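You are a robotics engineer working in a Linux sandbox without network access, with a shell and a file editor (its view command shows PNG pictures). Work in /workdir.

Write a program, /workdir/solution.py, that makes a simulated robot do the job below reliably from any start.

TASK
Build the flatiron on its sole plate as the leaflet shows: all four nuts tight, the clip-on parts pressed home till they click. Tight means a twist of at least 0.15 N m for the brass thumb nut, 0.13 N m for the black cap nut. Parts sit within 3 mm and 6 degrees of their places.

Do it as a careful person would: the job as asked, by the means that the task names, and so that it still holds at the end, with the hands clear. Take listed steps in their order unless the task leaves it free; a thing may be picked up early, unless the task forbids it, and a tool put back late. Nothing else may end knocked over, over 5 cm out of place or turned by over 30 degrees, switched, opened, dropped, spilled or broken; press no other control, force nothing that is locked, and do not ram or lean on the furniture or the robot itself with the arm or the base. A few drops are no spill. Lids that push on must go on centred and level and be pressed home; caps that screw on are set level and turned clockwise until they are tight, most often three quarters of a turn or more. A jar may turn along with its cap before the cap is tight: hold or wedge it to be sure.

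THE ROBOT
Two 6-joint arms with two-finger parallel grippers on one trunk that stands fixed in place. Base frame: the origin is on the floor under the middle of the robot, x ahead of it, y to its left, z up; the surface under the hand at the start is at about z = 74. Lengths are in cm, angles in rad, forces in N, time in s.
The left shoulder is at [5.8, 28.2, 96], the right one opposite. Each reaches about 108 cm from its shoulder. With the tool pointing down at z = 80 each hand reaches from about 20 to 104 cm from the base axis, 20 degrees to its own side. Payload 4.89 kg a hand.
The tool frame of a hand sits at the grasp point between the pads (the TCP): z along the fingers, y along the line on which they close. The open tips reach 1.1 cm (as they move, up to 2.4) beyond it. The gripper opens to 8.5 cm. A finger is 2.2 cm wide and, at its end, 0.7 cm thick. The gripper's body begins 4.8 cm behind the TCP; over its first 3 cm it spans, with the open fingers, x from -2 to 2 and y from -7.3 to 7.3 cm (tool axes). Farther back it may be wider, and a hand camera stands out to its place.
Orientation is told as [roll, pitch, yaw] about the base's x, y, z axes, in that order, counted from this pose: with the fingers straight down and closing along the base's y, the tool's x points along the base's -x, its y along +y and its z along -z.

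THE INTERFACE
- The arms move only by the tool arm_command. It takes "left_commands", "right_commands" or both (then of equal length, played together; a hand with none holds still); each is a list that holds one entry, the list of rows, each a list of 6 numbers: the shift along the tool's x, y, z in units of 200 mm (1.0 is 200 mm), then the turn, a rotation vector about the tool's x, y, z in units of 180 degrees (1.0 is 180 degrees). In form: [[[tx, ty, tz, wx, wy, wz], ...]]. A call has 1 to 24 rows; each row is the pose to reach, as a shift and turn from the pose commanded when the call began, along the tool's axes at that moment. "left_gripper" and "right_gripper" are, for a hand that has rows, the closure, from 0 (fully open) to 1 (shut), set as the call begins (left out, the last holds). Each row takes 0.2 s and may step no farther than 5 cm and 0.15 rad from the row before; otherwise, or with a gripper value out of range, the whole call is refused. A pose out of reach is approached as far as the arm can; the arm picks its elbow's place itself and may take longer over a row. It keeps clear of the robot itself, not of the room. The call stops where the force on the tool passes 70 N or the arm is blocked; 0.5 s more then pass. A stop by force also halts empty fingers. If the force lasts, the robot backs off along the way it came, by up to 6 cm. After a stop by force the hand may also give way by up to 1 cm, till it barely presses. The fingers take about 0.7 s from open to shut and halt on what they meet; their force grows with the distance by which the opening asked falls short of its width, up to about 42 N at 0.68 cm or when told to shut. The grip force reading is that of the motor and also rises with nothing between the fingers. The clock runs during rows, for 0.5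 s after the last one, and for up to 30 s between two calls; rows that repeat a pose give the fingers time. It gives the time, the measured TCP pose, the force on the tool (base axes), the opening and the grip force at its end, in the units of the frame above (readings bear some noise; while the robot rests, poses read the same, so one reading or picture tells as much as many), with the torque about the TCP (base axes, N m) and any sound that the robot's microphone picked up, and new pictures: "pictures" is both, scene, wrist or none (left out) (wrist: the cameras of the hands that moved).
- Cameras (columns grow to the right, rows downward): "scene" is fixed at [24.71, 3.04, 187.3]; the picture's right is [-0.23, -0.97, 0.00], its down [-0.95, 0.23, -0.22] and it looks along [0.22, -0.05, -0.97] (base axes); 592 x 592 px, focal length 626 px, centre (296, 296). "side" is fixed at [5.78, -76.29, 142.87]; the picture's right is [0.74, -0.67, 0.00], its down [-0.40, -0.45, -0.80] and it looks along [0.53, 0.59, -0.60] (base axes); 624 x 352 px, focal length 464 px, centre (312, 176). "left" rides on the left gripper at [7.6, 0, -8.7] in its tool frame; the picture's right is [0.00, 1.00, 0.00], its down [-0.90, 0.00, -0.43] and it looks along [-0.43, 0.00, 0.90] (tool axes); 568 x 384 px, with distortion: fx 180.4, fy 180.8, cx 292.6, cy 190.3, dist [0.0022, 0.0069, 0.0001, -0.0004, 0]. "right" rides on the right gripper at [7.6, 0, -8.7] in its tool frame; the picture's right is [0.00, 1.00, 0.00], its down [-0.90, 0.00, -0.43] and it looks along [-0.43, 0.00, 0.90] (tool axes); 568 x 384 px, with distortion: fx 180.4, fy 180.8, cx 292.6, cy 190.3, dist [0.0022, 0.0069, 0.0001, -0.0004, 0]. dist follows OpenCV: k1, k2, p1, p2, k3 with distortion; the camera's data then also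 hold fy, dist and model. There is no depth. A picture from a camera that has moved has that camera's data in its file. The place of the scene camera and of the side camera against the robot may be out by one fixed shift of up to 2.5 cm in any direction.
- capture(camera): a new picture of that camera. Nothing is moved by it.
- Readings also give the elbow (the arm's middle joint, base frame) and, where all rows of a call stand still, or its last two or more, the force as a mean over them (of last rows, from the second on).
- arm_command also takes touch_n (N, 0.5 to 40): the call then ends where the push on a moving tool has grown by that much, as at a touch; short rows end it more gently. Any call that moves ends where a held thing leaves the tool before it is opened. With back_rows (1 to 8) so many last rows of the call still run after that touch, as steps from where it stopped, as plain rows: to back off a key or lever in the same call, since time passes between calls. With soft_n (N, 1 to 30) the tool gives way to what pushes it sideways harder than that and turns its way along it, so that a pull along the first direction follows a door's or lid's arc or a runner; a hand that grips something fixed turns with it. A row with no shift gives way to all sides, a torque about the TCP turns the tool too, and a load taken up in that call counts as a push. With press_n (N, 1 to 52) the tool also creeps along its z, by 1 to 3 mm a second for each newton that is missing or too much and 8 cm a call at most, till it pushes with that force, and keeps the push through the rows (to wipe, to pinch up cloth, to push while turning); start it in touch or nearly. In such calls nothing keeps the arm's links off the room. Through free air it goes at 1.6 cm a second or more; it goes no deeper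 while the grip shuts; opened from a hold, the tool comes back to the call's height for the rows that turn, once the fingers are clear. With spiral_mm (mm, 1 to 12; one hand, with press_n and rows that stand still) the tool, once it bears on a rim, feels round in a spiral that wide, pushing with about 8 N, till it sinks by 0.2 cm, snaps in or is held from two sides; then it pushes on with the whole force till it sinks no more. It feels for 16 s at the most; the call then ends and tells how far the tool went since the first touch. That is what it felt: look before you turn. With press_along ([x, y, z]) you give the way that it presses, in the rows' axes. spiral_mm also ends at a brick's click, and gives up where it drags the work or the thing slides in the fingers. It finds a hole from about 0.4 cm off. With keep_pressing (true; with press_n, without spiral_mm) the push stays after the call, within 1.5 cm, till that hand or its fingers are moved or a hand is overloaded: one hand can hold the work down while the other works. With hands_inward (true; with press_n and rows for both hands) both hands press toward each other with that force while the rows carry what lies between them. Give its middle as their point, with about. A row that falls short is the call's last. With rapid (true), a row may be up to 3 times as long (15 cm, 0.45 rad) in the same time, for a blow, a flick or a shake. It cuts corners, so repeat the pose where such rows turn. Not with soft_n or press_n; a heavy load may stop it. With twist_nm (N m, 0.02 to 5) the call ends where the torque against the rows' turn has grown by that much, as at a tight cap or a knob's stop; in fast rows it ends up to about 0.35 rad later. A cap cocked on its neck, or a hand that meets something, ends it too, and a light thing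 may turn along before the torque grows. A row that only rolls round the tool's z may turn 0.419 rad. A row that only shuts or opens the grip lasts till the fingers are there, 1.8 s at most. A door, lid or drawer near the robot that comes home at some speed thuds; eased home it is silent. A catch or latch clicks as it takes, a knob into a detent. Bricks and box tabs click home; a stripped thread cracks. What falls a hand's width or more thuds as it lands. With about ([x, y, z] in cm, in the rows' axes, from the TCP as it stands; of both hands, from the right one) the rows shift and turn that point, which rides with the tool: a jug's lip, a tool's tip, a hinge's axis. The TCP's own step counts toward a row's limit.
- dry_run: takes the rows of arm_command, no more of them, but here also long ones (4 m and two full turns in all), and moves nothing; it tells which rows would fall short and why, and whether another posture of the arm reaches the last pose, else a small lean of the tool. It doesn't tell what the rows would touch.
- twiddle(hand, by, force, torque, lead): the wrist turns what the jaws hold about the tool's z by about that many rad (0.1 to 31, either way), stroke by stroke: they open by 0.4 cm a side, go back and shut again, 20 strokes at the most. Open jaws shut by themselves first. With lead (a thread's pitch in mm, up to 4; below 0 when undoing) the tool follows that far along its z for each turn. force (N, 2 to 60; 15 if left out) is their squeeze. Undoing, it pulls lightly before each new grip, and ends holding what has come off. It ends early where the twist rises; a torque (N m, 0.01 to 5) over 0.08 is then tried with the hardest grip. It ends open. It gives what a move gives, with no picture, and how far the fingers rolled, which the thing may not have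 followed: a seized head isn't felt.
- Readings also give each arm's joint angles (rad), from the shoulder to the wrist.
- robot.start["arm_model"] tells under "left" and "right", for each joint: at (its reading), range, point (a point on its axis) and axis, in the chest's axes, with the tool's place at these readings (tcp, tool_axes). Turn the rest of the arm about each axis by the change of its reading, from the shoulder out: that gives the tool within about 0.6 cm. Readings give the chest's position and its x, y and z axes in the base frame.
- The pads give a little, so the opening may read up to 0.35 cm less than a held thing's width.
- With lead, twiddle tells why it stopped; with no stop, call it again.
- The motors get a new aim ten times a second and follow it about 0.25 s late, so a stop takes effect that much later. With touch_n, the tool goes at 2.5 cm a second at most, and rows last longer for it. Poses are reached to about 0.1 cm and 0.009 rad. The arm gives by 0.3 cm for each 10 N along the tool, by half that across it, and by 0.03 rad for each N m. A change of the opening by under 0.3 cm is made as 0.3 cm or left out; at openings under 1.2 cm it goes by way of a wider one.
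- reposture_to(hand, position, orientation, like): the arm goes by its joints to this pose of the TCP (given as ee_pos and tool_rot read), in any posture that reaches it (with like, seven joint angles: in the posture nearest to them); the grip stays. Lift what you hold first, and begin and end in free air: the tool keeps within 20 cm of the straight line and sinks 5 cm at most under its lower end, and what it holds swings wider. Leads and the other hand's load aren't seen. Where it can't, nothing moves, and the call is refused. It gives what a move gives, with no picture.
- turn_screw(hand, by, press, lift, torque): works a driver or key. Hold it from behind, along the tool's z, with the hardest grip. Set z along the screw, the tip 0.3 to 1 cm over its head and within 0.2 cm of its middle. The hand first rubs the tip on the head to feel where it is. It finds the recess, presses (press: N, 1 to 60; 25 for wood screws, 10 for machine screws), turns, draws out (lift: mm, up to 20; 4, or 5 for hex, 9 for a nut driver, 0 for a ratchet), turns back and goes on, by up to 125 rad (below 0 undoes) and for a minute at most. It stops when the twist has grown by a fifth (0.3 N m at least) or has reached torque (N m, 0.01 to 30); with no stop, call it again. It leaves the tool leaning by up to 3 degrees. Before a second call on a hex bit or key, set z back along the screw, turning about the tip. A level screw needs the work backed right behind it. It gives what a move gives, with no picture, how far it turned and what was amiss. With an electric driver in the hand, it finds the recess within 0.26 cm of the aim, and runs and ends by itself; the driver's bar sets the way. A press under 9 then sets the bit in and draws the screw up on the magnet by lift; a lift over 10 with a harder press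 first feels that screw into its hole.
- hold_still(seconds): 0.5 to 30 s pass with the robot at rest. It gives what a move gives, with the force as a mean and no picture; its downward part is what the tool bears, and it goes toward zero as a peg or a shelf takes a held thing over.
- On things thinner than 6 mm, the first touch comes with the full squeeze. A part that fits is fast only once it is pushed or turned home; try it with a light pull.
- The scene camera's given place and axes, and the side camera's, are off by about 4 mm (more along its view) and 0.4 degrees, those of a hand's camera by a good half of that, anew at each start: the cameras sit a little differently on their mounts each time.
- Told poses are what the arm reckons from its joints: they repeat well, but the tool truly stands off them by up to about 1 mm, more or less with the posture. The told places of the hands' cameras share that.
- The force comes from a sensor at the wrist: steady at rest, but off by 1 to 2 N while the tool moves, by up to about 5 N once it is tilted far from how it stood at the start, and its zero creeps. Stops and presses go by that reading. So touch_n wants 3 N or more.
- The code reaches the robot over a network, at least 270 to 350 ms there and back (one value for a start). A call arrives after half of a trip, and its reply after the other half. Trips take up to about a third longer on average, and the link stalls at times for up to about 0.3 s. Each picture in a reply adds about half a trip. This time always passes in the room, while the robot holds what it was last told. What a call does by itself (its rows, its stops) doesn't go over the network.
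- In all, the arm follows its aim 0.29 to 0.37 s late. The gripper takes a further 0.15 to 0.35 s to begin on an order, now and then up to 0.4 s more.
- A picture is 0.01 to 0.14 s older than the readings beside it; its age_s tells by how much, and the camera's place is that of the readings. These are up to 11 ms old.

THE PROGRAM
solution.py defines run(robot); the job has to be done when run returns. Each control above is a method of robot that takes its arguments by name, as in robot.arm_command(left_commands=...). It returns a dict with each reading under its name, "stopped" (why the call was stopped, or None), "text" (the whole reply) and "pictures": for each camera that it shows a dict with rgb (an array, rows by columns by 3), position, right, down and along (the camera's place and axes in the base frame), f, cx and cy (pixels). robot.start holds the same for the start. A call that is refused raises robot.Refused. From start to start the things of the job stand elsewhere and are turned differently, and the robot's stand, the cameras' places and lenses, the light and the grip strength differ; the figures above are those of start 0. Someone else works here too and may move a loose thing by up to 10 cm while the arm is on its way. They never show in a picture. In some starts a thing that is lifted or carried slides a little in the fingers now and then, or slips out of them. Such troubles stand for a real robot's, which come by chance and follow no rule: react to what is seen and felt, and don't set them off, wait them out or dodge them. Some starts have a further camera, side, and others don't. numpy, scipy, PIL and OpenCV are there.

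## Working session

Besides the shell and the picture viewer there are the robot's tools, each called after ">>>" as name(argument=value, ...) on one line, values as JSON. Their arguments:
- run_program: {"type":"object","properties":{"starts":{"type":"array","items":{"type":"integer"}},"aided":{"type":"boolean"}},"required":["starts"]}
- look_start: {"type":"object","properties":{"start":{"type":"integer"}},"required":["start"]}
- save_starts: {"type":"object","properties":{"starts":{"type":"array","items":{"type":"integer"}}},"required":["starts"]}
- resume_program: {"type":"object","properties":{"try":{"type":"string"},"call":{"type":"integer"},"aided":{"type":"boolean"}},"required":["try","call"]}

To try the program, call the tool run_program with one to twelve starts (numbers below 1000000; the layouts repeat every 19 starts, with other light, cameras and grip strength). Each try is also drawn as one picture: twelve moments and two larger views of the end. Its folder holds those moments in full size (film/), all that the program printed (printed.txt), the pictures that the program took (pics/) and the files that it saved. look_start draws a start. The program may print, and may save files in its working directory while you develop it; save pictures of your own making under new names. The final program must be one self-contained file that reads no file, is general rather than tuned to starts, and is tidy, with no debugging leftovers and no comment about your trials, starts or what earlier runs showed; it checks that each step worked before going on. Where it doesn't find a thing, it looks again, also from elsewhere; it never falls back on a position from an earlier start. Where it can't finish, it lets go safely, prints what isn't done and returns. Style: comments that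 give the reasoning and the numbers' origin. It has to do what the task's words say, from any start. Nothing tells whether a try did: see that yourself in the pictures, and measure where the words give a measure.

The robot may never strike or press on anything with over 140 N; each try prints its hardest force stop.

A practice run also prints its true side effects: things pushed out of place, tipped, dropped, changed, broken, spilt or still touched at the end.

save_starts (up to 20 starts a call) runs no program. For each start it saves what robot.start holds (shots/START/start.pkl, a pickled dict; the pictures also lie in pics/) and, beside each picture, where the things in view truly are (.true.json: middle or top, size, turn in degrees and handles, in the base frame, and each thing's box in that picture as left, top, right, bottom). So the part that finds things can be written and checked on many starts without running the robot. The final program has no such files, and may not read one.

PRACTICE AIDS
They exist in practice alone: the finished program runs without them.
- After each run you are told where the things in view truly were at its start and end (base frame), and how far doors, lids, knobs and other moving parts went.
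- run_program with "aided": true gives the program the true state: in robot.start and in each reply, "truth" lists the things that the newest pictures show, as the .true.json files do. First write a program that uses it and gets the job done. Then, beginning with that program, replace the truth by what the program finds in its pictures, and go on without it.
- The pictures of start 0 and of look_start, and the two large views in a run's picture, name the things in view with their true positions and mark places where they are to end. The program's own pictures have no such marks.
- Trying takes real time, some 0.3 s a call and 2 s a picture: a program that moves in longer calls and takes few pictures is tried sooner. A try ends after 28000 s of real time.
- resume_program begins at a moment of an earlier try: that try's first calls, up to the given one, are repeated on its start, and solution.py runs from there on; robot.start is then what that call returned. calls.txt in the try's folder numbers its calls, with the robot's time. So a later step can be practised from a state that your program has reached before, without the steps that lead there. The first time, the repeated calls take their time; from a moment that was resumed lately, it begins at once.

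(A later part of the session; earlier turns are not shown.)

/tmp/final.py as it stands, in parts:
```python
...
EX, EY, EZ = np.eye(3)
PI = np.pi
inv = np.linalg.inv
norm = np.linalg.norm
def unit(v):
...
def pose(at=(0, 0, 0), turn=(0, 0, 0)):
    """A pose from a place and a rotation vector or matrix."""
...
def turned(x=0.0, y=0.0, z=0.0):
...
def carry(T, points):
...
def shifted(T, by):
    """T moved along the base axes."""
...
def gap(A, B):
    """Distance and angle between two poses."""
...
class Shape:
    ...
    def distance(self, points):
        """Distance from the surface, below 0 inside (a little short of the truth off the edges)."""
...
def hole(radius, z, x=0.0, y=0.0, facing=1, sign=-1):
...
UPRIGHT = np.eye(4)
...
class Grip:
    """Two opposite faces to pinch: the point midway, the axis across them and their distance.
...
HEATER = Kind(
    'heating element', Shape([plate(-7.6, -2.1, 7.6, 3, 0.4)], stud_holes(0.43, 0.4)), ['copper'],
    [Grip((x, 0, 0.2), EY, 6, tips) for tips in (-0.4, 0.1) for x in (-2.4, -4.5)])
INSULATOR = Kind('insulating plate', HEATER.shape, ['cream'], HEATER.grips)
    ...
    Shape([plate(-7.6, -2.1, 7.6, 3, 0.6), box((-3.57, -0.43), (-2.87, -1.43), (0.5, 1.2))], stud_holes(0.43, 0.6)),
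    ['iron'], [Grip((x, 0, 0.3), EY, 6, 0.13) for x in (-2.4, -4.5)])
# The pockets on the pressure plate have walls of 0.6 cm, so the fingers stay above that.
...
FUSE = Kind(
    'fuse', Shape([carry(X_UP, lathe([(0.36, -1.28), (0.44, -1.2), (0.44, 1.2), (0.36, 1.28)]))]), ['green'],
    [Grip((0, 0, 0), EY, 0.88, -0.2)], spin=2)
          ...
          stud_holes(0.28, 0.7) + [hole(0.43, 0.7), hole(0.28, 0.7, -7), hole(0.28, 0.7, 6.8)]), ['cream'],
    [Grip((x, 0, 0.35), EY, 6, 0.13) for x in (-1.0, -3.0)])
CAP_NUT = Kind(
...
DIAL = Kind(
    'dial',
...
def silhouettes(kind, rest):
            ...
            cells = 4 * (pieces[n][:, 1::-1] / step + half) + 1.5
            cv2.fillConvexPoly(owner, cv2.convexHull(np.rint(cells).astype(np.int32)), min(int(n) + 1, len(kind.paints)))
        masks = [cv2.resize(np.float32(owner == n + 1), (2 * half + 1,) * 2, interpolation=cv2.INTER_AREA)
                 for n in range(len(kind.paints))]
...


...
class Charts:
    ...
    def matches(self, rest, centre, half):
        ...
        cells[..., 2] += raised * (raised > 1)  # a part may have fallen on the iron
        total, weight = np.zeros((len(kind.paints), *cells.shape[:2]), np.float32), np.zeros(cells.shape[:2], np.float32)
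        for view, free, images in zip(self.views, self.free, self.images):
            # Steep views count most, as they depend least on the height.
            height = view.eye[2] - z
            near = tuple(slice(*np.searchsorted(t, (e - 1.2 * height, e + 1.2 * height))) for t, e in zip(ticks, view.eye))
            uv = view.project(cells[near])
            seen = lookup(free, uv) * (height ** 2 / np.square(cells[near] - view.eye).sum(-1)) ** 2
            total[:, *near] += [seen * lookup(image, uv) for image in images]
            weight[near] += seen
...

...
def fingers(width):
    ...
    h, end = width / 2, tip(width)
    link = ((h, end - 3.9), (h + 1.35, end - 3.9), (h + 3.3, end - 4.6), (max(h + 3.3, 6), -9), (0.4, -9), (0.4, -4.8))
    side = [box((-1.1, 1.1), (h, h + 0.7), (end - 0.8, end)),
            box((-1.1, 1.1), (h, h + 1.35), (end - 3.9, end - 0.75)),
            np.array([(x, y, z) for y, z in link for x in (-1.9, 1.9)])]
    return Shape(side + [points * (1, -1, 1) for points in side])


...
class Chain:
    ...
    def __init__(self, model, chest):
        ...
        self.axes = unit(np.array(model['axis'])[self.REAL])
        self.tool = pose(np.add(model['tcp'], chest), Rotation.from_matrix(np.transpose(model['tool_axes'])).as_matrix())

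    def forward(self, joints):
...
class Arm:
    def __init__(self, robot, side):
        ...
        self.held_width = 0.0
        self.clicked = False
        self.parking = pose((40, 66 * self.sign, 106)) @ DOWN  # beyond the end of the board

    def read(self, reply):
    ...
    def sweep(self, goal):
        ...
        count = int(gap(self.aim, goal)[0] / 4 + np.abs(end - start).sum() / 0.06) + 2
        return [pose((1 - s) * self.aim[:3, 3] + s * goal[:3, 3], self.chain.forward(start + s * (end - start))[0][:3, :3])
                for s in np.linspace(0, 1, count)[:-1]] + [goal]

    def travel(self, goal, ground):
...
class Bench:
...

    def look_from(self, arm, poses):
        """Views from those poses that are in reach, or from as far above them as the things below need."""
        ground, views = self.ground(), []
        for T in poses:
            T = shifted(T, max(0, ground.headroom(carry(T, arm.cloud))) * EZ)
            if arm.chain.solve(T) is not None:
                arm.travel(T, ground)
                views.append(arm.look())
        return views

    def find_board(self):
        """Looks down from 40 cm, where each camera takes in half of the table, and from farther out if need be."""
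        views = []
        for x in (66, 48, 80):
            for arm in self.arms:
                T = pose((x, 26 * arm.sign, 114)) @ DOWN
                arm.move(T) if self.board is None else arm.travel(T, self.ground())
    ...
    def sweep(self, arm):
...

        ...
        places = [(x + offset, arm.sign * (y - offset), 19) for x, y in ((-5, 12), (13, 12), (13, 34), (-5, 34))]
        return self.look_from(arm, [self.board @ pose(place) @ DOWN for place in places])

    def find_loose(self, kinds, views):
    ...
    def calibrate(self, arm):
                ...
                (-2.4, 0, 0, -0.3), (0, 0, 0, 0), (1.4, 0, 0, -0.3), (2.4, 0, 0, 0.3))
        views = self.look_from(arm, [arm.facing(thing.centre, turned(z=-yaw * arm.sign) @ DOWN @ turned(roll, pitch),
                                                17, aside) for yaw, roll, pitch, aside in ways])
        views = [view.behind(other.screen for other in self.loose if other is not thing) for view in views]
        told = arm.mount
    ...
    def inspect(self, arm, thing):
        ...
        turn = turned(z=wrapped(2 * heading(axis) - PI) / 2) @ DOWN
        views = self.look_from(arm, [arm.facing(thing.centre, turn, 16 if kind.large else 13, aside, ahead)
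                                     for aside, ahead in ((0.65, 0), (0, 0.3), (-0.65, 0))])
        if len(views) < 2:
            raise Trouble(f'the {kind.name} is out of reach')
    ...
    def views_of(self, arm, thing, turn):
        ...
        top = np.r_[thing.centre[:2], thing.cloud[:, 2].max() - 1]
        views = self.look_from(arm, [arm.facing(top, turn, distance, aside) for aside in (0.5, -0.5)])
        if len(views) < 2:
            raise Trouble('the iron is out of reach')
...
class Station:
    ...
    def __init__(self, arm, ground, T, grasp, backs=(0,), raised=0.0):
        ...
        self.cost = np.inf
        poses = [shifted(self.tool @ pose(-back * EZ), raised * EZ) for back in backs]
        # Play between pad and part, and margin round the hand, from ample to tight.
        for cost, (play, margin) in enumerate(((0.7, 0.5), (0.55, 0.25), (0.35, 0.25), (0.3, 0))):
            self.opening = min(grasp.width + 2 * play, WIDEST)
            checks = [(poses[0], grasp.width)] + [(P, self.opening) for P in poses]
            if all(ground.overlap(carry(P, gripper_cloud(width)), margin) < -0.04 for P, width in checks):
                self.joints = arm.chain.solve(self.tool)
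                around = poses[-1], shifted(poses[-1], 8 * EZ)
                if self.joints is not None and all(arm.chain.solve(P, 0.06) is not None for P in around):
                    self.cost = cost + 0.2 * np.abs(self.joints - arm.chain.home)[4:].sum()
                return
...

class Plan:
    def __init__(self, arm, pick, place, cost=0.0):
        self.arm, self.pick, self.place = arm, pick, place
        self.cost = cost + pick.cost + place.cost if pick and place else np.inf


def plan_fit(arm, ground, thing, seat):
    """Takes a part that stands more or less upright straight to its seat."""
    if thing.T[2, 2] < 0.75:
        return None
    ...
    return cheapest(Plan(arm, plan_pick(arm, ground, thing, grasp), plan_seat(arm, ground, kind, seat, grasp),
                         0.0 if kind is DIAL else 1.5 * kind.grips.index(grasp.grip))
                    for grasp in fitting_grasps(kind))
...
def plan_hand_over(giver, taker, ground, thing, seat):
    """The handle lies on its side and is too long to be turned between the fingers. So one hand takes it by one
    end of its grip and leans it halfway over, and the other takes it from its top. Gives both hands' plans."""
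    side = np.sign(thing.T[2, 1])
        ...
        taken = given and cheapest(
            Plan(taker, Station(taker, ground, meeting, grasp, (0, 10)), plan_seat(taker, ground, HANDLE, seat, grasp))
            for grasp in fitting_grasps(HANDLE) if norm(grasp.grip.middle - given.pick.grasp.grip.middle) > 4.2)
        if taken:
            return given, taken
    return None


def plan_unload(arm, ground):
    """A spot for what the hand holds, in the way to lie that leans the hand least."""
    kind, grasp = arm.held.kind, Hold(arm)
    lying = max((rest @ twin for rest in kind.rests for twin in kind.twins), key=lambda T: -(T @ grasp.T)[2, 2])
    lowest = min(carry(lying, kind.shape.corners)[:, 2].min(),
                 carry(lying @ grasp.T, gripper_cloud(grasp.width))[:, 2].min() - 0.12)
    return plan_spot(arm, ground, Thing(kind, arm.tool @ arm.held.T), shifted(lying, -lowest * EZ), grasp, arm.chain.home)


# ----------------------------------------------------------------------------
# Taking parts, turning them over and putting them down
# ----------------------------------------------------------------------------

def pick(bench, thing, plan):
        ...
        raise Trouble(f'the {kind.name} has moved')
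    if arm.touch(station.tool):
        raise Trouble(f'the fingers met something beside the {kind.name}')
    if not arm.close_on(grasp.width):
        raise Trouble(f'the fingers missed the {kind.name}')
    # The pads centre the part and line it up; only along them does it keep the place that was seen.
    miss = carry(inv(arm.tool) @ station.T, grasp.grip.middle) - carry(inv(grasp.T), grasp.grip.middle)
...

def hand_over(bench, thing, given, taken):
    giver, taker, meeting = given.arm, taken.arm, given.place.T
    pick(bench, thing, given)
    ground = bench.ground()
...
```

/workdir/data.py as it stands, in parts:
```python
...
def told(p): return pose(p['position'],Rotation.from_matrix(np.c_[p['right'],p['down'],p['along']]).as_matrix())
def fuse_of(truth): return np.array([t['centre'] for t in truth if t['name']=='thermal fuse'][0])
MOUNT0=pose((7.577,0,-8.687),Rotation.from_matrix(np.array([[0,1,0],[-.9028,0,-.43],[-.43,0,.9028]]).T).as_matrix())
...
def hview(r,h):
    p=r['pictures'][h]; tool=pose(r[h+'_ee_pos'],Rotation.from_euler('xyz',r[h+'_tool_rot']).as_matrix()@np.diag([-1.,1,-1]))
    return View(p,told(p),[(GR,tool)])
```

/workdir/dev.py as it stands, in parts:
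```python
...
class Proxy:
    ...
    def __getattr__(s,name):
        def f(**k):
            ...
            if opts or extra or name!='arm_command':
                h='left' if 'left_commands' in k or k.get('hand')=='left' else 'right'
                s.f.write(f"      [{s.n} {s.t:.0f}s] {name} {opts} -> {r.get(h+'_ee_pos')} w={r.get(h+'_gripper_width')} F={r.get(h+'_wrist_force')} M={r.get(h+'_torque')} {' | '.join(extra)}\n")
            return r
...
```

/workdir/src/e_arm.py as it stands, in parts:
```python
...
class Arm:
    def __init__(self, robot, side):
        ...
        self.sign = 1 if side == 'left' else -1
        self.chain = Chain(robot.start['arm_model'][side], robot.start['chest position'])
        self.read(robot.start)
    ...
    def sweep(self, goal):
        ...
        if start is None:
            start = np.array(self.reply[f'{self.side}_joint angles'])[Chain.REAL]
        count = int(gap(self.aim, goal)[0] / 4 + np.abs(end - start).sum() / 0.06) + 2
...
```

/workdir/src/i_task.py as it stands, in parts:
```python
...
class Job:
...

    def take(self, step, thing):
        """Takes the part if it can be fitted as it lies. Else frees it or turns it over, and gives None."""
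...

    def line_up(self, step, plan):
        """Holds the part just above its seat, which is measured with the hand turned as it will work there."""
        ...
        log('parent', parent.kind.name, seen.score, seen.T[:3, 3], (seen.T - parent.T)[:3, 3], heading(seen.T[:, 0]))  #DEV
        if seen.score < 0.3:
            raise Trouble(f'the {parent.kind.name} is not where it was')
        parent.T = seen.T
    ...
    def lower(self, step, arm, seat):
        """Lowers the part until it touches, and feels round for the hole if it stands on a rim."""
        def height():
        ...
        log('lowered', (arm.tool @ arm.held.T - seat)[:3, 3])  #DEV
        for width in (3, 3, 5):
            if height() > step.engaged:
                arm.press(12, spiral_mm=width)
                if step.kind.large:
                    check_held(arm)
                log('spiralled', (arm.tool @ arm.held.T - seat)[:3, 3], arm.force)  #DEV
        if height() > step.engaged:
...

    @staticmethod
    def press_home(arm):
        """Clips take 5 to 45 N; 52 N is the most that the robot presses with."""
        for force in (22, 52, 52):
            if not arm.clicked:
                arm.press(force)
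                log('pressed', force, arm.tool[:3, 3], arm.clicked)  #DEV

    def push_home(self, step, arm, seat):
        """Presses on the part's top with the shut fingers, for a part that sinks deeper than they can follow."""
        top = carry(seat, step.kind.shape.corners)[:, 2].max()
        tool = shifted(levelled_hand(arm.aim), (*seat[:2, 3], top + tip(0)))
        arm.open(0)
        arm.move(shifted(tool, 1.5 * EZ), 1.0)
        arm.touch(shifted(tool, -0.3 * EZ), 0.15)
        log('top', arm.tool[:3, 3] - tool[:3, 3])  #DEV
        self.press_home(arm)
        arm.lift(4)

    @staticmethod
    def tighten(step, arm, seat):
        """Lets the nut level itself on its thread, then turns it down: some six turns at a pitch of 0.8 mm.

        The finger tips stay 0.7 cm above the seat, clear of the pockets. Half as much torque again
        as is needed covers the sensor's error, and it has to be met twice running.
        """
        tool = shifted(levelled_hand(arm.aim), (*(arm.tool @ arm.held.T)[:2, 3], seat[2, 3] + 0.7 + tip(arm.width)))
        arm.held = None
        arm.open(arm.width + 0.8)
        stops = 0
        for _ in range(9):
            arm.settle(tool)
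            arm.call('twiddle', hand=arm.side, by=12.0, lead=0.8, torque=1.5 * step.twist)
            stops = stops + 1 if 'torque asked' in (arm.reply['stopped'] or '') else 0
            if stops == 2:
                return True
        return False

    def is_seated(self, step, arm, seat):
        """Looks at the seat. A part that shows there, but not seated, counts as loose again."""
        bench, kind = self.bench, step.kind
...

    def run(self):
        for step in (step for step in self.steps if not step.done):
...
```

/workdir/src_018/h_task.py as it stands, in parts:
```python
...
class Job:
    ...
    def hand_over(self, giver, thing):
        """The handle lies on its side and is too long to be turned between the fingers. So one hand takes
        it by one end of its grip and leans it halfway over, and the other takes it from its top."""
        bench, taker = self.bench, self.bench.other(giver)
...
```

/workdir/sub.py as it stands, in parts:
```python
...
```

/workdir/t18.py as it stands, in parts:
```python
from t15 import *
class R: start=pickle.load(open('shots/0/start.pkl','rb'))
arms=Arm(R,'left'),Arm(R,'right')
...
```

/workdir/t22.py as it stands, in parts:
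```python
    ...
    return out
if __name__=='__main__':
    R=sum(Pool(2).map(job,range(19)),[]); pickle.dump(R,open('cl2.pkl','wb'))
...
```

```bash
cd /workdir; cp -r src src_020; python - <<'E'
from sub import sub
# gripper model
sub('e_arm.py','''    link = ((h, end - 3.9), (h + 1.35, end - 3.9), (h + 3.3, end - 4.6), (max(h + 3.3, 6), -9), (0.4, -9), (0.4, -4.8))
''','''    link = ((h, end - 3.9), (h + 1.35, end - 3.9), (h + 3.5, end - 4.4), (h / 4 + 6.8, -7), (h / 4 + 6.8, -9.5),
            (0.4, -9.5), (0.4, -4.8))
''')
sub('e_arm.py','''np.array([(x, y, z) for y, z in link for x in (-1.9, 1.9)])]''','''np.array([(x, y, z) for y, z in link for x in (-2.1, 2.1)])]''')
sub('e_arm.py','''        self.tool = pose(np.add(model['tcp'], chest), Rotation.from_matrix(np.transpose(model['tool_axes'])).as_matrix())
''','''        turn = Rotation.from_matrix(np.transpose(model['tool_axes'])).as_matrix()
        self.tool = pose(np.add(model['tcp'], chest), turn)
''')
sub('e_arm.py','''        return [pose((1 - s) * self.aim[:3, 3] + s * goal[:3, 3], self.chain.forward(start + s * (end - start))[0][:3, :3])
                for s in np.linspace(0, 1, count)[:-1]] + [goal]
''','''        turns = (self.chain.forward(joints)[0][:3, :3] for joints in np.linspace(start, end, count)[:-1])
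        return [*map(pose, np.linspace(self.aim[:3, 3], goal[:3, 3], count), turns), goal]
''')
sub('e_arm.py','''        self.clicked = False
        self.parking''','''        self.clicked = False
        self.misses = []  # the tool's poses at which taking a part went wrong
        self.parking''')
# long lines
sub('d_find.py','''            cv2.fillConvexPoly(owner, cv2.convexHull(np.rint(cells).astype(np.int32)), min(int(n) + 1, len(kind.paints)))
''','''            outline = cv2.convexHull(np.rint(cells).astype(np.int32))
            cv2.fillConvexPoly(owner, outline, min(int(n) + 1, len(kind.paints)))
''')
sub('d_find.py','''        total, weight = np.zeros((len(kind.paints), *cells.shape[:2]), np.float32), np.zeros(cells.shape[:2], np.float32)
''','''        weight = np.zeros(cells.shape[:2], np.float32)
        total = np.array([weight] * len(kind.paints))
''')
sub('d_find.py','''            near = tuple(slice(*np.searchsorted(t, (e - 1.2 * height, e + 1.2 * height))) for t, e in zip(ticks, view.eye))
''','''            reach = np.array([-1.2, 1.2]) * height
            near = tuple(slice(*np.searchsorted(t, e + reach)) for t, e in zip(ticks, view.eye))
''')
sub('d_find.py','''            total[:, *near] +=''','''            total[:, near[0], near[1]] +=''')
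# bench
sub('f_bench.py','''    def look_from(self, arm, poses):
        """Views from those poses that are in reach, or from as far above them as the things below need."""
        ground, views = self.ground(), []
        for T in poses:
            T = shifted(T, max(0, ground.headroom(carry(T, arm.cloud))) * EZ)
            if arm.chain.solve(T) is not None:
                arm.travel(T, ground)
                views.append(arm.look())
        return views

    def find_board(self):
        """Looks down from 40 cm, where each camera takes in half of the table, and from farther out if need be."""
        views = []
        for x in (66, 48, 80):
            for arm in self.arms:
''','''    def go_near(self, arm, T, point):
        """Goes to a pose, or as far above it as the things below need. If that is out of reach, the hand is swung
        about a point that it faces, which brings the wrist nearer or farther. Tells whether it got there."""
        ground = self.ground()
        axis = unit(np.cross(EZ, T[:3, 3] - arm.chain.points[0]))
        swings = itertools.product((0, -0.12, 0.12, -0.25, 0.25, -0.4, 0.4), (0, -0.3, 0.3))
        for lean, spin in sorted(swings, key=lambda swing: abs(swing[0]) + 0.5 * abs(swing[1])):
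            goal = pose(point, lean * axis) @ turned(z=spin) @ pose(-point) @ T
            goal = shifted(goal, max(0, ground.headroom(carry(goal, arm.cloud))) * EZ)
            if arm.chain.solve(goal) is not None and arm.chain.solve(shifted(goal, 5 * EZ), 0.06) is not None:
                arm.travel(goal, ground)
                return True
        return False

    def look_at(self, arm, point, poses):
        return [arm.look() for T in poses if self.go_near(arm, T, point)]

    def find_board(self):
        """Looks down from 40 cm, where each camera takes in half of the table, and from farther out if need be.

        A hand that holds something only moves aside, low over the board, where a slip would do no harm.
        """
        for arm in self.arms:
            if arm.held:
                aside = np.r_[self.board[:2, 3] + (-5, 30 * arm.sign), arm.aim[2, 3]]
                self.go_near(arm, pose(aside, arm.aim[:3, :3]), aside)
        views = []
        for x in (66, 48, 80):
            for arm in (arm for arm in self.arms if not arm.held):
''')
sub('f_bench.py','''        return self.look_from(arm, [self.board @ pose(place) @ DOWN for place in places])
''','''        return [arm.look() for place in carry(self.board, places) if self.go_near(arm, pose(place) @ DOWN, place)]
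''')
sub('f_bench.py','''        views = self.look_from(arm, [arm.facing(thing.centre, turned(z=-yaw * arm.sign) @ DOWN @ turned(roll, pitch),
                                                17, aside) for yaw, roll, pitch, aside in ways])
''','''        views = self.look_at(arm, thing.centre, [
            arm.facing(thing.centre, turned(z=-yaw * arm.sign) @ DOWN @ turned(roll, pitch), 17, aside)
            for yaw, roll, pitch, aside in ways])
''')
sub('f_bench.py','''        views = self.look_from(arm, [arm.facing(thing.centre, turn, 16 if kind.large else 13, aside, ahead)
                                     for aside, ahead in ((0.65, 0), (0, 0.3), (-0.65, 0))])
''','''        views = self.look_at(arm, thing.centre, [arm.facing(thing.centre, turn, 16 if kind.large else 13, aside, ahead)
                                                 for aside, ahead in ((0.65, 0), (0, 0.3), (-0.65, 0))])
''')
sub('f_bench.py','''        views = self.look_from(arm, [arm.facing(top, turn, distance, aside) for aside in (0.5, -0.5)])
''','''        views = self.look_at(arm, top, [arm.facing(top, turn, distance, aside) for aside in (0.5, -0.5)])
''')
# planner
sub('g_plan.py','''        poses = [shifted(self.tool @ pose(-back * EZ), raised * EZ) for back in backs]
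''','''        poses = [shifted(self.tool @ pose(-back * EZ), raised * EZ) for back in backs]
        misses = sum((np.array(gap(self.tool, miss)) < (2.5, 0.5)).all() for miss in arm.misses)
''')
sub('g_plan.py','''            checks = [(poses[0], grasp.width)] + [(P, self.opening) for P in poses]
''','''            # The tips reach farthest once they are shut, and may then graze what the part lies on.
            checks = [(shifted(poses[0], 0.08 * EZ), grasp.width)] + [(P, self.opening) for P in poses]
''')
sub('g_plan.py','''shifted(poses[-1], 8 * EZ)''','''shifted(poses[-1], 10 * EZ)''')
sub('g_plan.py','''                    self.cost = cost + 0.2 * np.abs''','''                    self.cost = cost + 6 * misses + 0.2 * np.abs''')
sub('g_plan.py','''class Plan:
    def __init__(self, arm, pick, place, cost=0.0):
        self.arm, self.pick, self.place = arm, pick, place
        self.cost = cost + pick.cost + place.cost if pick and place else np.inf
''','''class Plan:
    """Where an arm takes a part and where it brings it: to its seat, to a clear spot, or to the other hand,
    which then has a plan of its own."""

    def __init__(self, arm, pick, place, cost=0.0, to_seat=False):
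        self.arm, self.pick, self.place, self.to_seat = arm, pick, place, to_seat
        self.cost = cost + pick.cost + place.cost if pick and place else np.inf
        self.then = None
''')
sub('g_plan.py','''0.0 if kind is DIAL else 1.5 * kind.grips.index(grasp.grip))''','''0.0 if kind is DIAL else 1.5 * kind.grips.index(grasp.grip), to_seat=True)''')
sub('g_plan.py','''and the other takes it from its top. Gives both hands' plans."""''','''and the other takes it from its top."""''')
sub('g_plan.py','''            Plan(taker, Station(taker, ground, meeting, grasp, (0, 10)), plan_seat(taker, ground, HANDLE, seat, grasp))
            for grasp in fitting_grasps(HANDLE) if norm(grasp.grip.middle - given.pick.grasp.grip.middle) > 4.2)
        if taken:
            return given, taken
    return None
''','''            Plan(taker, Station(taker, ground, meeting, grasp, (0, 10)), plan_seat(taker, ground, HANDLE, seat, grasp),
                 to_seat=True)
            for grasp in fitting_grasps(HANDLE) if norm(grasp.grip.middle - given.pick.grasp.grip.middle) > 4.2)
        if taken:
            given.then = taken
            return given
    return None
''')
sub('g_plan.py','''    """A spot for what the hand holds, in the way to lie that leans the hand least."""
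    kind, grasp = arm.held.kind, Hold(arm)
''','''    """A spot for what the hand holds, in the way to lie that leans the hand least.

    The thin plates go back on their rails, as they are hard to take from a flat top.
    """
    kind, grasp = arm.held.kind, Hold(arm)
    if kind in (HEATER, INSULATOR):
        rails = [ground.board @ pose((x, 29.8, 0.93), (0, 0, -PI / 2)) for x in range(-10, 11, 2)]
        station = cheapest(Station(arm, ground, T, grasp) for T in rails
                           if ground.overlap(carry(T, kind.shape.cloud), 1.5) < 0.05)
        if station:
            return station
''')
sub('g_plan.py','''    return plan_spot(arm, ground, Thing(kind, arm.tool @ arm.held.T), shifted(lying, -lowest * EZ), grasp, arm.chain.home)
''','''    thing = Thing(kind, arm.tool @ arm.held.T)
    return plan_spot(arm, ground, thing, shifted(lying, -lowest * EZ), grasp, arm.chain.home)
''')
# parts
sub('b_parts.py','''for tips in (-0.4, 0.1) for x in (-2.4, -4.5)])''','''for tips in (-0.4, 0) for x in (-2.4, -4.5)])''')
sub('b_parts.py','''[Grip((x, 0, 0.3), EY, 6, 0.13) for x in (-2.4, -4.5)])''','''[Grip((x, 0, 0.3), EY, 6, tips) for x in (-2.4, -4.5) for tips in (0.03, 0.18)])''')
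sub('b_parts.py','''[Grip((x, 0, 0.35), EY, 6, 0.13) for x in (-1.0, -3.0)])''','''[Grip((x, 0, 0.35), EY, 6, tips) for x in (-1.0, -3.0) for tips in (0.05, 0.2)])''')
# hands
sub('h_hands.py','''    if arm.touch(station.tool):
        raise Trouble(f'the fingers met something beside the {kind.name}')
    if not arm.close_on(grasp.width):
        raise Trouble(f'the fingers missed the {kind.name}')
''','''    arm.misses.append(station.tool)
    if arm.touch(station.tool) and gap(arm.tool, station.tool)[0] > 0.25:
        raise Trouble(f'the fingers met something beside the {kind.name}')
    if not arm.close_on(grasp.width):
        raise Trouble(f'the fingers missed the {kind.name}')
    arm.misses.pop()
''')
sub('h_hands.py','''def hand_over(bench, thing, given, taken):
    giver, taker, meeting = given.arm, taken.arm, given.place.T
''','''def hand_over(bench, thing, given):
    taken = given.then
    giver, taker, meeting = given.arm, taken.arm, given.place.T
''')
s=open('src/i_task.py').read()
a=s.index('    def take(self'); b=s.index('    def line_up(')
s=s[:a]+'''    def choose(self, step, thing, arms):
        """The best thing to do with a part: to fit it as it lies, to stand it up, or to take it to a clear spot."""
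        ground, seat = self.bench.ground(thing), self.seat(step)

        def stand_up(arm):
            if thing.kind is HANDLE:
                return plan_hand_over(arm, self.bench.other(arm), ground, thing, seat)
            return plan_turn(arm, ground, thing, UPRIGHT)

        plans = itertools.chain((plan_fit(arm, ground, thing, seat) for arm in arms), map(stand_up, arms),
                                (plan_clear(arm, ground, thing) for arm in arms))
        return next(filter(None, plans), None)

    def take(self, step, thing):
        """Takes the part and gives the plan for fitting it, or else frees it or turns it over and gives None."""
        bench = self.bench
        arms = bench.arms_for(thing.centre)
        bench.inspect(arms[0], thing)
        if any(set_aside(bench, other) for other in bench.loose if other.lies_on(thing)):
            return None
        plan = self.choose(step, thing, arms)
        if plan and plan.arm is not arms[0]:
            # The arms' own reckonings differ by a few mm, so each goes by its own camera.
            bench.inspect(plan.arm, thing)
            plan = self.choose(step, thing, arms[::-1])
        if not plan:
            neighbours = sorted((other for other in bench.loose if other is not thing), key=thing.distance)
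            if not any(set_aside(bench, other) for other in neighbours if thing.distance(other) < 5):
                raise Trouble(f'there is no way to take the {step.kind.name}')
            return None
        log('plan', plan.arm.side, 'fit' if plan.to_seat else 'hand over' if plan.then else 'relocate', plan.pick.cost, plan.place.cost, 'lean', np.arccos(-plan.pick.tool[2, 2]), np.arccos(-plan.place.tool[2, 2]))  #DEV
        if plan.to_seat:
            pick(bench, thing, plan)
            return plan
        (hand_over if plan.then else relocate)(bench, thing, plan)
        return plan.then

'''+s[b:]
s=s.replace('''        if seen.score < 0.3:
            raise Trouble(f'the {parent.kind.name} is not where it was')''','''        # The handle's rounded edges show less clearly than those of the plates.
        if seen.score < (0.3 if parent.kind is HANDLE else 0.42):
            raise Trouble(f'the {parent.kind.name} is not where it was')''')
s=s.replace('''        """Lowers the part until it touches, and feels round for the hole if it stands on a rim."""''','''        """Lowers the part until it touches. If it is still too high, a light push helps it past a chamfer or into
        a funnel, and failing that the hand feels round for the hole."""''')
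s=s.replace('''        for width in (3, 3, 5):
            if height() > step.engaged:
                arm.press(12, spiral_mm=width)
''','''        for search in ({}, {'spiral_mm': 3}, {'spiral_mm': 3}, {'spiral_mm': 5}):
            if height() > step.engaged:
                arm.press(11, **search)
''').replace("log('spiralled', (arm","log('spiralled' if search else 'pushed', (arm")
a=s.index('    @staticmethod\n    def tighten'); b=s.index('    def run(self)')
s=s[:a]+'''    @staticmethod
    def nut_tool(arm, nut, seat):
        """Where the hand turns a nut: the finger tips stay 0.7 cm above its seat, clear of the pockets."""
        return shifted(levelled_hand(arm.aim), (*nut.centre[:2], seat[2, 3] + 0.7 + tip(nut.kind.grips[0].width)))

    @staticmethod
    def tighten(step, arm, tool):
        """Turns a nut down: some six turns at a pitch of 0.8 mm. Tells whether it became tight.

        Half as much torque again as is needed covers the sensor's error, and it has to be met twice running.
        """
        stops = 0
        for _ in range(9):
            arm.settle(tool)
            arm.call('twiddle', hand=arm.side, by=12.0, lead=0.8, torque=1.5 * step.twist)
            stops = stops + 1 if 'torque asked' in (arm.reply['stopped'] or '') else 0
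            if stops == 2:
                return True
        return False

    def look_at_seat(self, step, arm, seat):
        """The part as it shows on or above its seat, and how far it stands out; None if it does not show there.

        The edges of the parts below it lie close by, so it counts as seated unless another pose is clearly better.
        """
        kind = step.kind
        views = self.bench.views_of(arm, Thing(kind, seat), levelled_hand(arm.aim))

        def fitted(height, slack):
            T = fit(kind, shifted(seat, height * EZ), views, slack, (5, 3, 2))
            return Thing(kind, T, agreement(kind, T, views))

        seated = fitted(0, LEVEL)
        other = max((fitted(height, FREE) for height in (0, 0.6, 1.3, 2.1, 3, 4, 5)), key=lambda thing: thing.score)
        seen = other if other.score > max(seated.score + 0.12, 0.3) else seated
        off = carry(inv(seat), seen.centre) - kind.shape.middle
        axis = 0 if kind is FUSE else 2
        tilt = norm(np.cross(seen.T[:3, axis], seat[:3, axis]))
        keep(f'placed_{kind.name}', views, seen, seat)  #DEV
        log('PLACED', kind.name, seated.score, other.score, off, tilt, 'other', carry(inv(seat), other.centre) - kind.shape.middle)  #DEV
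        if seen.score < 0.2 or norm(off[:2]) > 3:
            return None, np.inf
        return seen, max(off[2] + 0.5 * tilt * kind.shape.radius, norm(off[:2]) - 0.3)

    def complete(self, step, seat):
        self.bench.built.append(Thing(step.kind, seat))
        step.done = True
        checkpoint(self, 'placed')  #DEV

    def do(self, step):
        plan = self.fetch(step)
        arm, tight = plan.arm, True
        arm.clicked = False
        seat = self.insert(step, plan)
        if step.clips and step.kind is not FUSE:
            self.press_home(arm)
        if step.twist:
            # The fingers open first, so that the nut levels itself on its thread.
            nut, arm.held = Thing(step.kind, arm.tool @ arm.held.T), None
            arm.open(arm.width + 0.8)
            tight = self.tighten(step, arm, self.nut_tool(arm, nut, seat))
        arm.let_go(plan.place.opening)
        if step.clips and not arm.clicked:
            self.push_home(step, arm, seat)
        # A click is proof enough; anything else is looked at.
        if not (step.clips and arm.clicked) and not (tight and self.look_at_seat(step, arm, seat)[1] < 0.3):
            raise Trouble(f'the {step.kind.name} is not home')
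        self.complete(step, seat)

    def take_up_again(self, step):
        """Finishes a part that has stayed in its seat. One that only lies on the iron counts as loose again."""
        bench, seat = self.bench, self.seat(step)
        arm = bench.arms_for(seat[:3, 3])[0]
        elsewhere = [thing for thing in bench.loose if thing.kind is step.kind and norm(thing.centre - seat[:3, 3]) > 4]
        if sum(thing.score > 0.5 for thing in elsewhere) == sum(s.kind is step.kind and not s.done for s in self.steps):
            return
        bench.take_turn(arm)
        bench.go_near(arm, shifted(DOWN, seat[:3, 3]), seat[:3, 3])
        seen, height = self.look_at_seat(step, arm, seat)
        if seen is None:
            return
        bench.loose = [thing for thing in bench.loose if thing.kind is not step.kind or thing in elsewhere]
        if height > step.engaged:
            bench.loose.append(seen)
            return
        arm.clicked, tight = False, True
        if step.clips:
            self.push_home(step, arm, seat)
        if step.twist:
            tool = self.nut_tool(arm, seen, seat)
            arm.open(step.kind.grips[0].width + 1)
            arm.travel(shifted(tool, 3.5 * EZ), bench.ground())
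            tight = not arm.touch(tool) and self.tighten(step, arm, tool)
            arm.let_go(arm.width)
        if not arm.clicked and not (tight and self.look_at_seat(step, arm, seat)[1] < 0.3):
            raise Trouble(f'the {step.kind.name} is not home')
        self.complete(step, seat)

    def start_over(self, step):
        """Finds out afresh where everything is."""
        tidy_up(self.bench)
        self.bench.survey([other.kind for other in self.steps if not other.done])
        if step.brought:
            self.take_up_again(step)
            step.brought = False

'''+s[b:]
s=s.replace('''        arm.move(shifted(tool, 1.5 * EZ), 1.0)
''','''        arm.travel(shifted(tool, 1.5 * EZ), self.bench.ground())
''')
open('src/i_task.py','w').write(s)
E
python build.py /tmp/final.py
```

```text
2053 lines; long: []
```

```bash
cd /workdir; python - <<'E'
from sub import sub
sub('i_task.py','''        bench.go_near(arm, shifted(DOWN, seat[:3, 3]), seat[:3, 3])
''','')
E
cat > mock.py <<'E'
"""kinematic mock: python mock.py k... (k<19 real layout; k>=19: layout k%19 with 5 random parts thrown elsewhere)"""
import dev
from dev import *
from data import KN
CL=pickle.load(open('cl.pkl','rb')); START=pickle.load(open('shots/0/start.pkl','rb'))
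def layout(k,rng):
    L=k%19; items=[c for c in CL if c[0]==L]
    tr=json.load(open(glob.glob(f'shots/{L}/**/*scene.true.json',recursive=True)[0])); tr=tr if isinstance(tr,list) else tr['things']
    f=[x for x in tr if x['name']=='thermal fuse'][0]['centre']; B=pose((f[0]+10.5,f[1]-2.95,BOARD_TOP))
    if k>=38: B=shifted(B,(rng.uniform(-2,5),rng.uniform(-6,6),0))
    by=B[:3,3]-(f[0]+10.5,f[1]-2.95,BOARD_TOP)
    th=[Thing(KN[c[1]],shifted(spun(KN[c[1]],c[2]),by),.9) for c in items]
    fixed=[Thing(SOLE,B@SOLE_ON_BOARD),Thing(STUDS,B@SOLE_ON_BOARD),Thing(LEAFLET,shifted(B,(22,4,-.9)))]
    def throw(kind,rest,others):
        for _ in range(999):
            T=shifted(B,(rng.uniform(-19,18),rng.uniform(-35,35),0))@turned(z=rng.uniform(-PI,PI))@rest@pose(-kind.shape.middle)
            t=Thing(kind,Ground(B).settle(kind.shape,T),.9)
            if min(t.distance(o) for o in others+fixed)>.4 and Ground(B,others+fixed).under(t.cloud,.3).max()<76: return t
    for kind in dict.fromkeys(s.kind for s in leaflet_steps()):
        while sum(t.kind is kind for t in th)<sum(s.kind is kind for s in leaflet_steps()): th.append(throw(kind,kind.rests[0],th))
    for t in th:
        lv=levelled(t.kind,t.T)
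        if gap(lv,t.T)[1]<.07: t.T=lv
        t.T=shifted(t.T,Ground(B).overlap(t.cloud)*EZ) if abs(Ground(B).overlap(t.cloud))<.15 and gap(lv,t.T)[1]<.07 else t.T
    if k>=19:
        for i in rng.choice(len(th),5,replace=False):
            kind=th[i].kind; th[i]=throw(kind,kind.rests[rng.integers(len(kind.rests))],th[:i]+th[i+1:])
    return B,fixed[2],th
class Fake:
    class Refused(Exception): pass
    def __init__(s):
        s.start=START; s.r={k:v for k,v in START.items()}; s.t=0; s.n=0; s.ch={h:Chain(START['arm_model'][h],START['chest position']) for h in('left','right')}
        s.T={h:pose(START[h+'_ee_pos'])@DOWN for h in s.ch}; s.bad=[]
    def arm_command(s,**k):
        h='left' if 'left_commands' in k else 'right'; rows=k[h+'_commands'][0]; assert 1<=len(rows)<=24,len(rows)
        T0=P=s.T[h]; m=3 if k.get('rapid') else 1
        for i,r in enumerate(rows):
            T=T0@pose(np.array(r[:3])*20,np.array(r[3:])*PI); d,a=gap(P,T); P=T
            if d>5*m or a>.15*m: raise s.Refused(f'row {d} {a}')
            if (i%3==0 or d>2) and d>.01 and not reach(s.ch[h],T): s.bad.append((h,T[:3,3].round(1),s.where()))
        s.T[h]=T; s.t+=.2*len(rows)+1.1; s.n+=1
        s.r.update({h+'_ee_pos':T[:3,3],h+'_tool_rot':Rotation.from_matrix((T@DOWN)[:3,:3]).as_euler('xyz'),'stopped':None,'heard':'snap' if 'press_n' in k else None})
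        if h+'_gripper' in k: s.r[h+'_gripper_width']=8.5*(1-k[h+'_gripper'])
        q=s.ch[h].solve(T,-.1)
        if q is not None: s.r[h+'_joint angles']=np.insert(q,2,0)
        return dict(s.r)
    def where(s): return '/'.join(f.name for f in traceback.extract_stack() if f.filename.endswith(('f_bench.py','h_hands.py','i_task.py')) and f.name not in('run','do','fetch'))
    def twiddle(s,**k): s.t+=90; return dict(s.r,stopped='torque asked')
def reach(ch,goal):
    j=ch.home.copy()
    for _ in range(40):
        T,axes,points=ch.forward(j); miss=np.r_[goal[:3,3]-T[:3,3],30*np.cross(T[:3,2],goal[:3,2])]
        if norm(miss)<.05: return ((j>ch.lowest)&(j<ch.highest))[:5].all()
        J=np.c_[np.cross(axes,T[:3,3]-points),30*(axes-np.outer(axes@T[:3,2],T[:3,2]))].T[:,:5]; st=np.linalg.solve(J.T@J+np.eye(5),J.T@miss); j[:5]+=st/max(1,np.abs(st).max()/.4)
    return False
class V:
    def __init__(s,*a): s.screens=[]
    def behind(s,x): return s
def go(k,verbose=False):
    rng=np.random.default_rng(k); B,L,th=layout(k,rng); r=Fake(); out=[]
    dev.View=V; dev.fit=lambda kind,T,*a,**kw:T; dev.agreement=lambda *a:.9; dev.Charts=lambda kind,*a:kind; dev.identify=lambda c,p,kn,g:Thing(c,g,.9)
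    dev.find_board=lambda v:B; dev.find_leaflet=lambda *a:L.T; dev.calibrate=lambda *a:None; dev.keep=dev.checkpoint=lambda *a:None
    def find_all(kinds,*a): return list(th) if j.bench.surveys<2 else list(j.bench.loose)
    dev.find_all=find_all
    def lg(*a):
        if a[0]=='plan': out.append(f"{cur[0]}:{a[1][0]}-{a[2][:3]}"+(f"({a[3]:.1f})" if a[3]>2 else ''))
        elif a[0].startswith('TROUBLE'): out.append(f'!!{a[1]}')
    dev.log=lg; dev.print=lambda *a:None
    def close_on(arm,w): r.r[arm.side+'_gripper_width']=arm.width=arm.held_width=w; return True
    Arm.close_on=close_on
    def put(bench,arm,st):
        PUT(bench,arm,st); t=bench.loose[-1]; t.T=Ground(B).settle(t.kind.shape,levelled(t.kind,t.T),tips=())
    dev.put_down=put; cur=['']
    def take(self,step,thing): cur[0]=thing.kind.name[:4]; return TAKE(self,step,thing)
    Job.take=take
    def aside(bench,thing): ok=ASIDE(bench,thing); out.append(f'aside[{thing.kind.name} {ok}]'); return ok
    dev.set_aside=aside
    j=Job(r); j.ATTEMPTS=2; t0=time.time(); j.run()
    short=[o for o in out if not o.endswith('-fit')]
    print(k,'OK' if all(s.done for s in j.steps) else 'FAILED',f'{r.t:.0f}s cpu {time.time()-t0:.0f}',' '.join(out if verbose else short),flush=True)
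    for w in dict.fromkeys(b[2] for b in r.bad): print('   short:',w,[b[:2] for b in r.bad if b[2]==w][:2],flush=True)
    return j
PUT=dev.put_down; TAKE=Job.take; ASIDE=dev.set_aside
if __name__=='__main__':
    for k in sys.argv[1:]:
        try: go(int(k))
        except Exception: print(k,'CRASH',traceback.format_exc()[-900:])
E
(timeout 560 python mock.py 2 3 4 0 1 5 6 7 8 9 > /tmp/m1.txt 2>&1 &) ; timeout 560 python mock.py 18 10 11 12 13 14 15 16 17 > /tmp/m2.txt 2>&1; sleep 5; cat /tmp/m1.txt /tmp/m2.txt
```

```text
2 CRASH Traceback (most recent call last):
  File "/workdir/mock.py", line 86, in <module>
    try: go(int(k))
         ~~^^^^^^^^
  File "/workdir/mock.py", line 60, in go
    rng=np.random.default_rng(k); B,L,th=layout(k,rng); r=Fake(); out=[]
                                         ~~~~~~^^^^^^^
  File "/workdir/mock.py", line 12, in layout
    th=[Thing(KN[c[1]],shifted(spun(KN[c[1]],c[2]),by),.9) for c in items]
              ~~^^^^^^
KeyError: 'dial'

3 CRASH Traceback (most recent call last):
  File "/workdir/mock.py", line 86, in <module>
    try: go(int(k))
         ~~^^^^^^^^
  File "/workdir/mock.py", line 60, in go
    rng=np.random.default_rng(k); B,L,th=layout(k,rng); r=Fake(); out=[]
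                                         ~~~~~~^^^^^^^
  File "/workdir/mock.py", line 12, in layout
    th=[Thing(KN[c[1]],shifted(spun(KN[c[1]],c[2]),by),.9) for c in items]
              ~~^^^^^^
KeyError: 'cap nut'

4 CRASH Traceback (most recent call last):
  File "/workdir/mock.py", line 86, in <module>
    try: go(int(k))
         ~~^^^^^^^^
  File "/workdir/mock.py", line 60, in go
    rng=np.random.default_rng(k); B,L,th=layout(k,rng); r=Fake(); out=[]
                                         ~~~~~~^^^^^^^
  File "/workdir/mock.py", line 12, in layout
    th=[Thing(KN[c[1]],shifted(spun(KN[c[1]],c[2]),by),.9) for c in items]
              ~~^^^^^^
KeyError: 'cap nut'

0 CRASH Traceback (most recent call last):
  File "/workdir/mock.py", line 86, in <module>
    try: go(int(k))
         ~~^^^^^^^^
  File "/workdir/mock.py", line 60, in go
    rng=np.random.default_rng(k); B,L,th=layout(k,rng); r=Fake(); out=[]
                                         ~~~~~~^^^^^^^
  File "/workdir/mock.py", line 12, in layout
    th=[Thing(KN[c[1]],shifted(spun(KN[c[1]],c[2]),by),.9) for c in items]
              ~~^^^^^^
KeyError: 'cap nut'

1 CRASH Traceback (most recent call last):
  File "/workdir/mock.py", line 86, in <module>
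    try: go(int(k))
         ~~^^^^^^^^
  File "/workdir/mock.py", line 60, in go
    rng=np.random.default_rng(k); B,L,th=layout(k,rng); r=Fake(); out=[]
                                         ~~~~~~^^^^^^^
  File "/workdir/mock.py", line 12, in layout
    th=[Thing(KN[c[1]],shifted(spun(KN[c[1]],c[2]),by),.9) for c in items]
              ~~^^^^^^
KeyError: 'cap nut'

5 CRASH Traceback (most recent call last):
  File "/workdir/mock.py", line 86, in <module>
    try: go(int(k))
         ~~^^^^^^^^
  File "/workdir/mock.py", line 60, in go
    rng=np.random.default_rng(k); B,L,th=layout(k,rng); r=Fake(); out=[]
                                         ~~~~~~^^^^^^^
  File "/workdir/mock.py", line 12, in layout
    th=[Thing(KN[c[1]],shifted(spun(KN[c[1]],c[2]),by),.9) for c in items]
              ~~^^^^^^
KeyError: 'cap nut'

6 CRASH Traceback (most recent call last):
  File "/workdir/mock.py", line 86, in <module>
    try: go(int(k))
         ~~^^^^^^^^
  File "/workdir/mock.py", line 60, in go
    rng=np.random.default_rng(k); B,L,th=layout(k,rng); r=Fake(); out=[]
                                         ~~~~~~^^^^^^^
  File "/workdir/mock.py", line 12, in layout
    th=[Thing(KN[c[1]],shifted(spun(KN[c[1]],c[2]),by),.9) for c in items]
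              ~~^^^^^^
KeyError: 'cap nut'

7 CRASH Traceback (most recent call last):
  File "/workdir/mock.py", line 86, in <module>
    try: go(int(k))
         ~~^^^^^^^^
  File "/workdir/mock.py", line 60, in go
    rng=np.random.default_rng(k); B,L,th=layout(k,rng); r=Fake(); out=[]
                                         ~~~~~~^^^^^^^
  File "/workdir/mock.py", line 12, in layout
    th=[Thing(KN[c[1]],shifted(spun(KN[c[1]],c[2]),by),.9) for c in items]
              ~~^^^^^^
KeyError: 'brass nut'

8 CRASH Traceback (most recent call last):
  File "/workdir/mock.py", line 86, in <module>
    try: go(int(k))
         ~~^^^^^^^^
  File "/workdir/mock.py", line 60, in go
    rng=np.random.default_rng(k); B,L,th=layout(k,rng); r=Fake(); out=[]
                                         ~~~~~~^^^^^^^
  File "/workdir/mock.py", line 12, in layout
    th=[Thing(KN[c[1]],shifted(spun(KN[c[1]],c[2]),by),.9) for c in items]
              ~~^^^^^^
KeyError: 'brass nut'

9 CRASH Traceback (most recent call last):
  File "/workdir/mock.py", line 86, in <module>
    try: go(int(k))
         ~~^^^^^^^^
  File "/workdir/mock.py", line 60, in go
    rng=np.random.default_rng(k); B,L,th=layout(k,rng); r=Fake(); out=[]
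                                         ~~~~~~^^^^^^^
  File "/workdir/mock.py", line 12, in layout
    th=[Thing(KN[c[1]],shifted(spun(KN[c[1]],c[2]),by),.9) for c in items]
              ~~^^^^^^
KeyError: 'brass nut'

18 CRASH Traceback (most recent call last):
  File "/workdir/mock.py", line 86, in <module>
    try: go(int(k))
         ~~^^^^^^^^
  File "/workdir/mock.py", line 60, in go
    rng=np.random.default_rng(k); B,L,th=layout(k,rng); r=Fake(); out=[]
                                         ~~~~~~^^^^^^^
  File "/workdir/mock.py", line 12, in layout
    th=[Thing(KN[c[1]],shifted(spun(KN[c[1]],c[2]),by),.9) for c in items]
              ~~^^^^^^
KeyError: 'brass nut'

10 CRASH Traceback (most recent call last):
  File "/workdir/mock.py", line 86, in <module>
    try: go(int(k))
         ~~^^^^^^^^
  File "/workdir/mock.py", line 60, in go
    rng=np.random.default_rng(k); B,L,th=layout(k,rng); r=Fake(); out=[]
                                         ~~~~~~^^^^^^^
  File "/workdir/mock.py", line 12, in layout
    th=[Thing(KN[c[1]],shifted(spun(KN[c[1]],c[2]),by),.9) for c in items]
              ~~^^^^^^
KeyError: 'cap nut'

11 CRASH Traceback (most recent call last):
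  File "/workdir/mock.py", line 86, in <module>
    try: go(int(k))
         ~~^^^^^^^^
  File "/workdir/mock.py", line 60, in go
    rng=np.random.default_rng(k); B,L,th=layout(k,rng); r=Fake(); out=[]
                                         ~~~~~~^^^^^^^
  File "/workdir/mock.py", line 12, in layout
    th=[Thing(KN[c[1]],shifted(spun(KN[c[1]],c[2]),by),.9) for c in items]
              ~~^^^^^^
KeyError: 'cap nut'

12 CRASH Traceback (most recent call last):
  File "/workdir/mock.py", line 86, in <module>
    try: go(int(k))
         ~~^^^^^^^^
  File "/workdir/mock.py", line 60, in go
    rng=np.random.default_rng(k); B,L,th=layout(k,rng); r=Fake(); out=[]
                                         ~~~~~~^^^^^^^
  File "/workdir/mock.py", line 12, in layout
    th=[Thing(KN[c[1]],shifted(spun(KN[c[1]],c[2]),by),.9) for c in items]
              ~~^^^^^^
KeyError: 'cap nut'

13 CRASH Traceback (most recent call last):
  File "/workdir/mock.py", line 86, in <module>
    try: go(int(k))
         ~~^^^^^^^^
  File "/workdir/mock.py", line 60, in go
    rng=np.random.default_rng(k); B,L,th=layout(k,rng); r=Fake(); out=[]
                                         ~~~~~~^^^^^^^
  File "/workdir/mock.py", line 12, in layout
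    th=[Thing(KN[c[1]],shifted(spun(KN[c[1]],c[2]),by),.9) for c in items]
              ~~^^^^^^
KeyError: 'brass nut'

14 CRASH Traceback (most recent call last):
  File "/workdir/mock.py", line 86, in <module>
    try: go(int(k))
         ~~^^^^^^^^
  File "/workdir/mock.py", line 60, in go
    rng=np.random.default_rng(k); B,L,th=layout(k,rng); r=Fake(); out=[]
                                         ~~~~~~^^^^^^^
  File "/workdir/mock.py", line 12, in layout
    th=[Thing(KN[c[1]],shifted(spun(KN[c[1]],c[2]),by),.9) for c in items]
              ~~^^^^^^
KeyError: 'brass nut'

15 CRASH Traceback (most recent call last):
  File "/workdir/mock.py", line 86, in <module>
    try: go(int(k))
         ~~^^^^^^^^
  File "/workdir/mock.py", line 60, in go
    rng=np.random.default_rng(k); B,L,th=layout(k,rng); r=Fake(); out=[]
                                         ~~~~~~^^^^^^^
  File "/workdir/mock.py", line 12, in layout
    th=[Thing(KN[c[1]],shifted(spun(KN[c[1]],c[2]),by),.9) for c in items]
              ~~^^^^^^
KeyError: 'brass nut'

16 CRASH Traceback (most recent call last):
  File "/workdir/mock.py", line 86, in <module>
    try: go(int(k))
         ~~^^^^^^^^
  File "/workdir/mock.py", line 60, in go
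    rng=np.random.default_rng(k); B,L,th=layout(k,rng); r=Fake(); out=[]
                                         ~~~~~~^^^^^^^
  File "/workdir/mock.py", line 12, in layout
    th=[Thing(KN[c[1]],shifted(spun(KN[c[1]],c[2]),by),.9) for c in items]
              ~~^^^^^^
KeyError: 'cap nut'

17 CRASH Traceback (most recent call last):
  File "/workdir/mock.py", line 86, in <module>
    try: go(int(k))
         ~~^^^^^^^^
  File "/workdir/mock.py", line 60, in go
    rng=np.random.default_rng(k); B,L,th=layout(k,rng); r=Fake(); out=[]
                                         ~~~~~~^^^^^^^
  File "/workdir/mock.py", line 12, in layout
    th=[Thing(KN[c[1]],shifted(spun(KN[c[1]],c[2]),by),.9) for c in items]
              ~~^^^^^^
KeyError: 'cap nut'
```

```bash
cd /workdir; sed -i 's/^from data import KN/from data import KN; KN={**KN,**KINDS}/; s/print(k,.CRASH.,traceback.format_exc()\[-900:\])/print(k,"CRASH",traceback.format_exc()[-700:]); break/' mock.py; cat > mk.sh <<'E'
#!/bin/bash
# mk.sh list: run the mock on two cores
a=(); b=(); i=0; for k in "$@"; do if ((i++%2)); then b+=($k); else a+=($k); fi; done
timeout 570 python mock.py "${a[@]}" > /tmp/m1.txt 2>&1 & timeout 570 python mock.py "${b[@]}" > /tmp/m2.txt 2>&1; wait; cat /tmp/m1.txt /tmp/m2.txt | sed -E 's/array//g' | cut -c1-${W:-300}
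E
chmod +x mk.sh; ./mk.sh 2 3 4 18
```

```text
/workdir/src/i_task.py:102: RuntimeWarning: invalid value encountered in arccos
  log('plan', plan.arm.side, 'fit' if plan.to_seat else 'hand over' if plan.then else 'relocate', plan.pick.cost, plan.place.cost, 'lean', np.arccos(-plan.pick.tool[2, 2]), np.arccos(-plan.place.tool[2, 2]))  #DEV
2 FAILED 2501s cpu 36 bras:l-rel term:r-rel fuse:l-rel ther:r-rel dial:l-rel dial:l-rel hand:r-han heel:r-rel cord:r-rel(3.1) cord:r-rel cord:r-rel cord:r-rel cord:r-rel cord:r-rel !!the cord guard does not stay upright cord:r-rel cord:r-rel cord:r-rel cord:r-rel cord:r-rel cord:r-rel !!the cord gua
4 OK 2075s cpu 29 insu:r-rel(3.3) term:r-rel fuse:l-rel ther:r-rel aside[handle True] hand:r-han heel:r-rel cord:l-rel
3 FAILED 2331s cpu 33 insu:r-rel term:r-rel fuse:l-rel ther:l-rel dial:l-rel hand:r-han lamp:l-rel lamp:l-rel lamp:l-rel lamp:l-rel lamp:l-rel lamp:l-rel !!the lamp does not stay upright lamp:l-rel lamp:l-rel lamp:l-rel lamp:l-rel lamp:l-rel lamp:l-rel !!the lamp does not stay upright
/workdir/src/i_task.py:102: RuntimeWarning: invalid value encountered in arccos
  log('plan', plan.arm.side, 'fit' if plan.to_seat else 'hand over' if plan.then else 'relocate', plan.pick.cost, plan.place.cost, 'lean', np.arccos(-plan.pick.tool[2, 2]), np.arccos(-plan.place.tool[2, 2]))  #DEV
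18 FAILED 1026s cpu 15 pres:l-rel term:r-rel aside[cap nut True] !!there is no way to take the fuse !!there is no way to take the fuse
```

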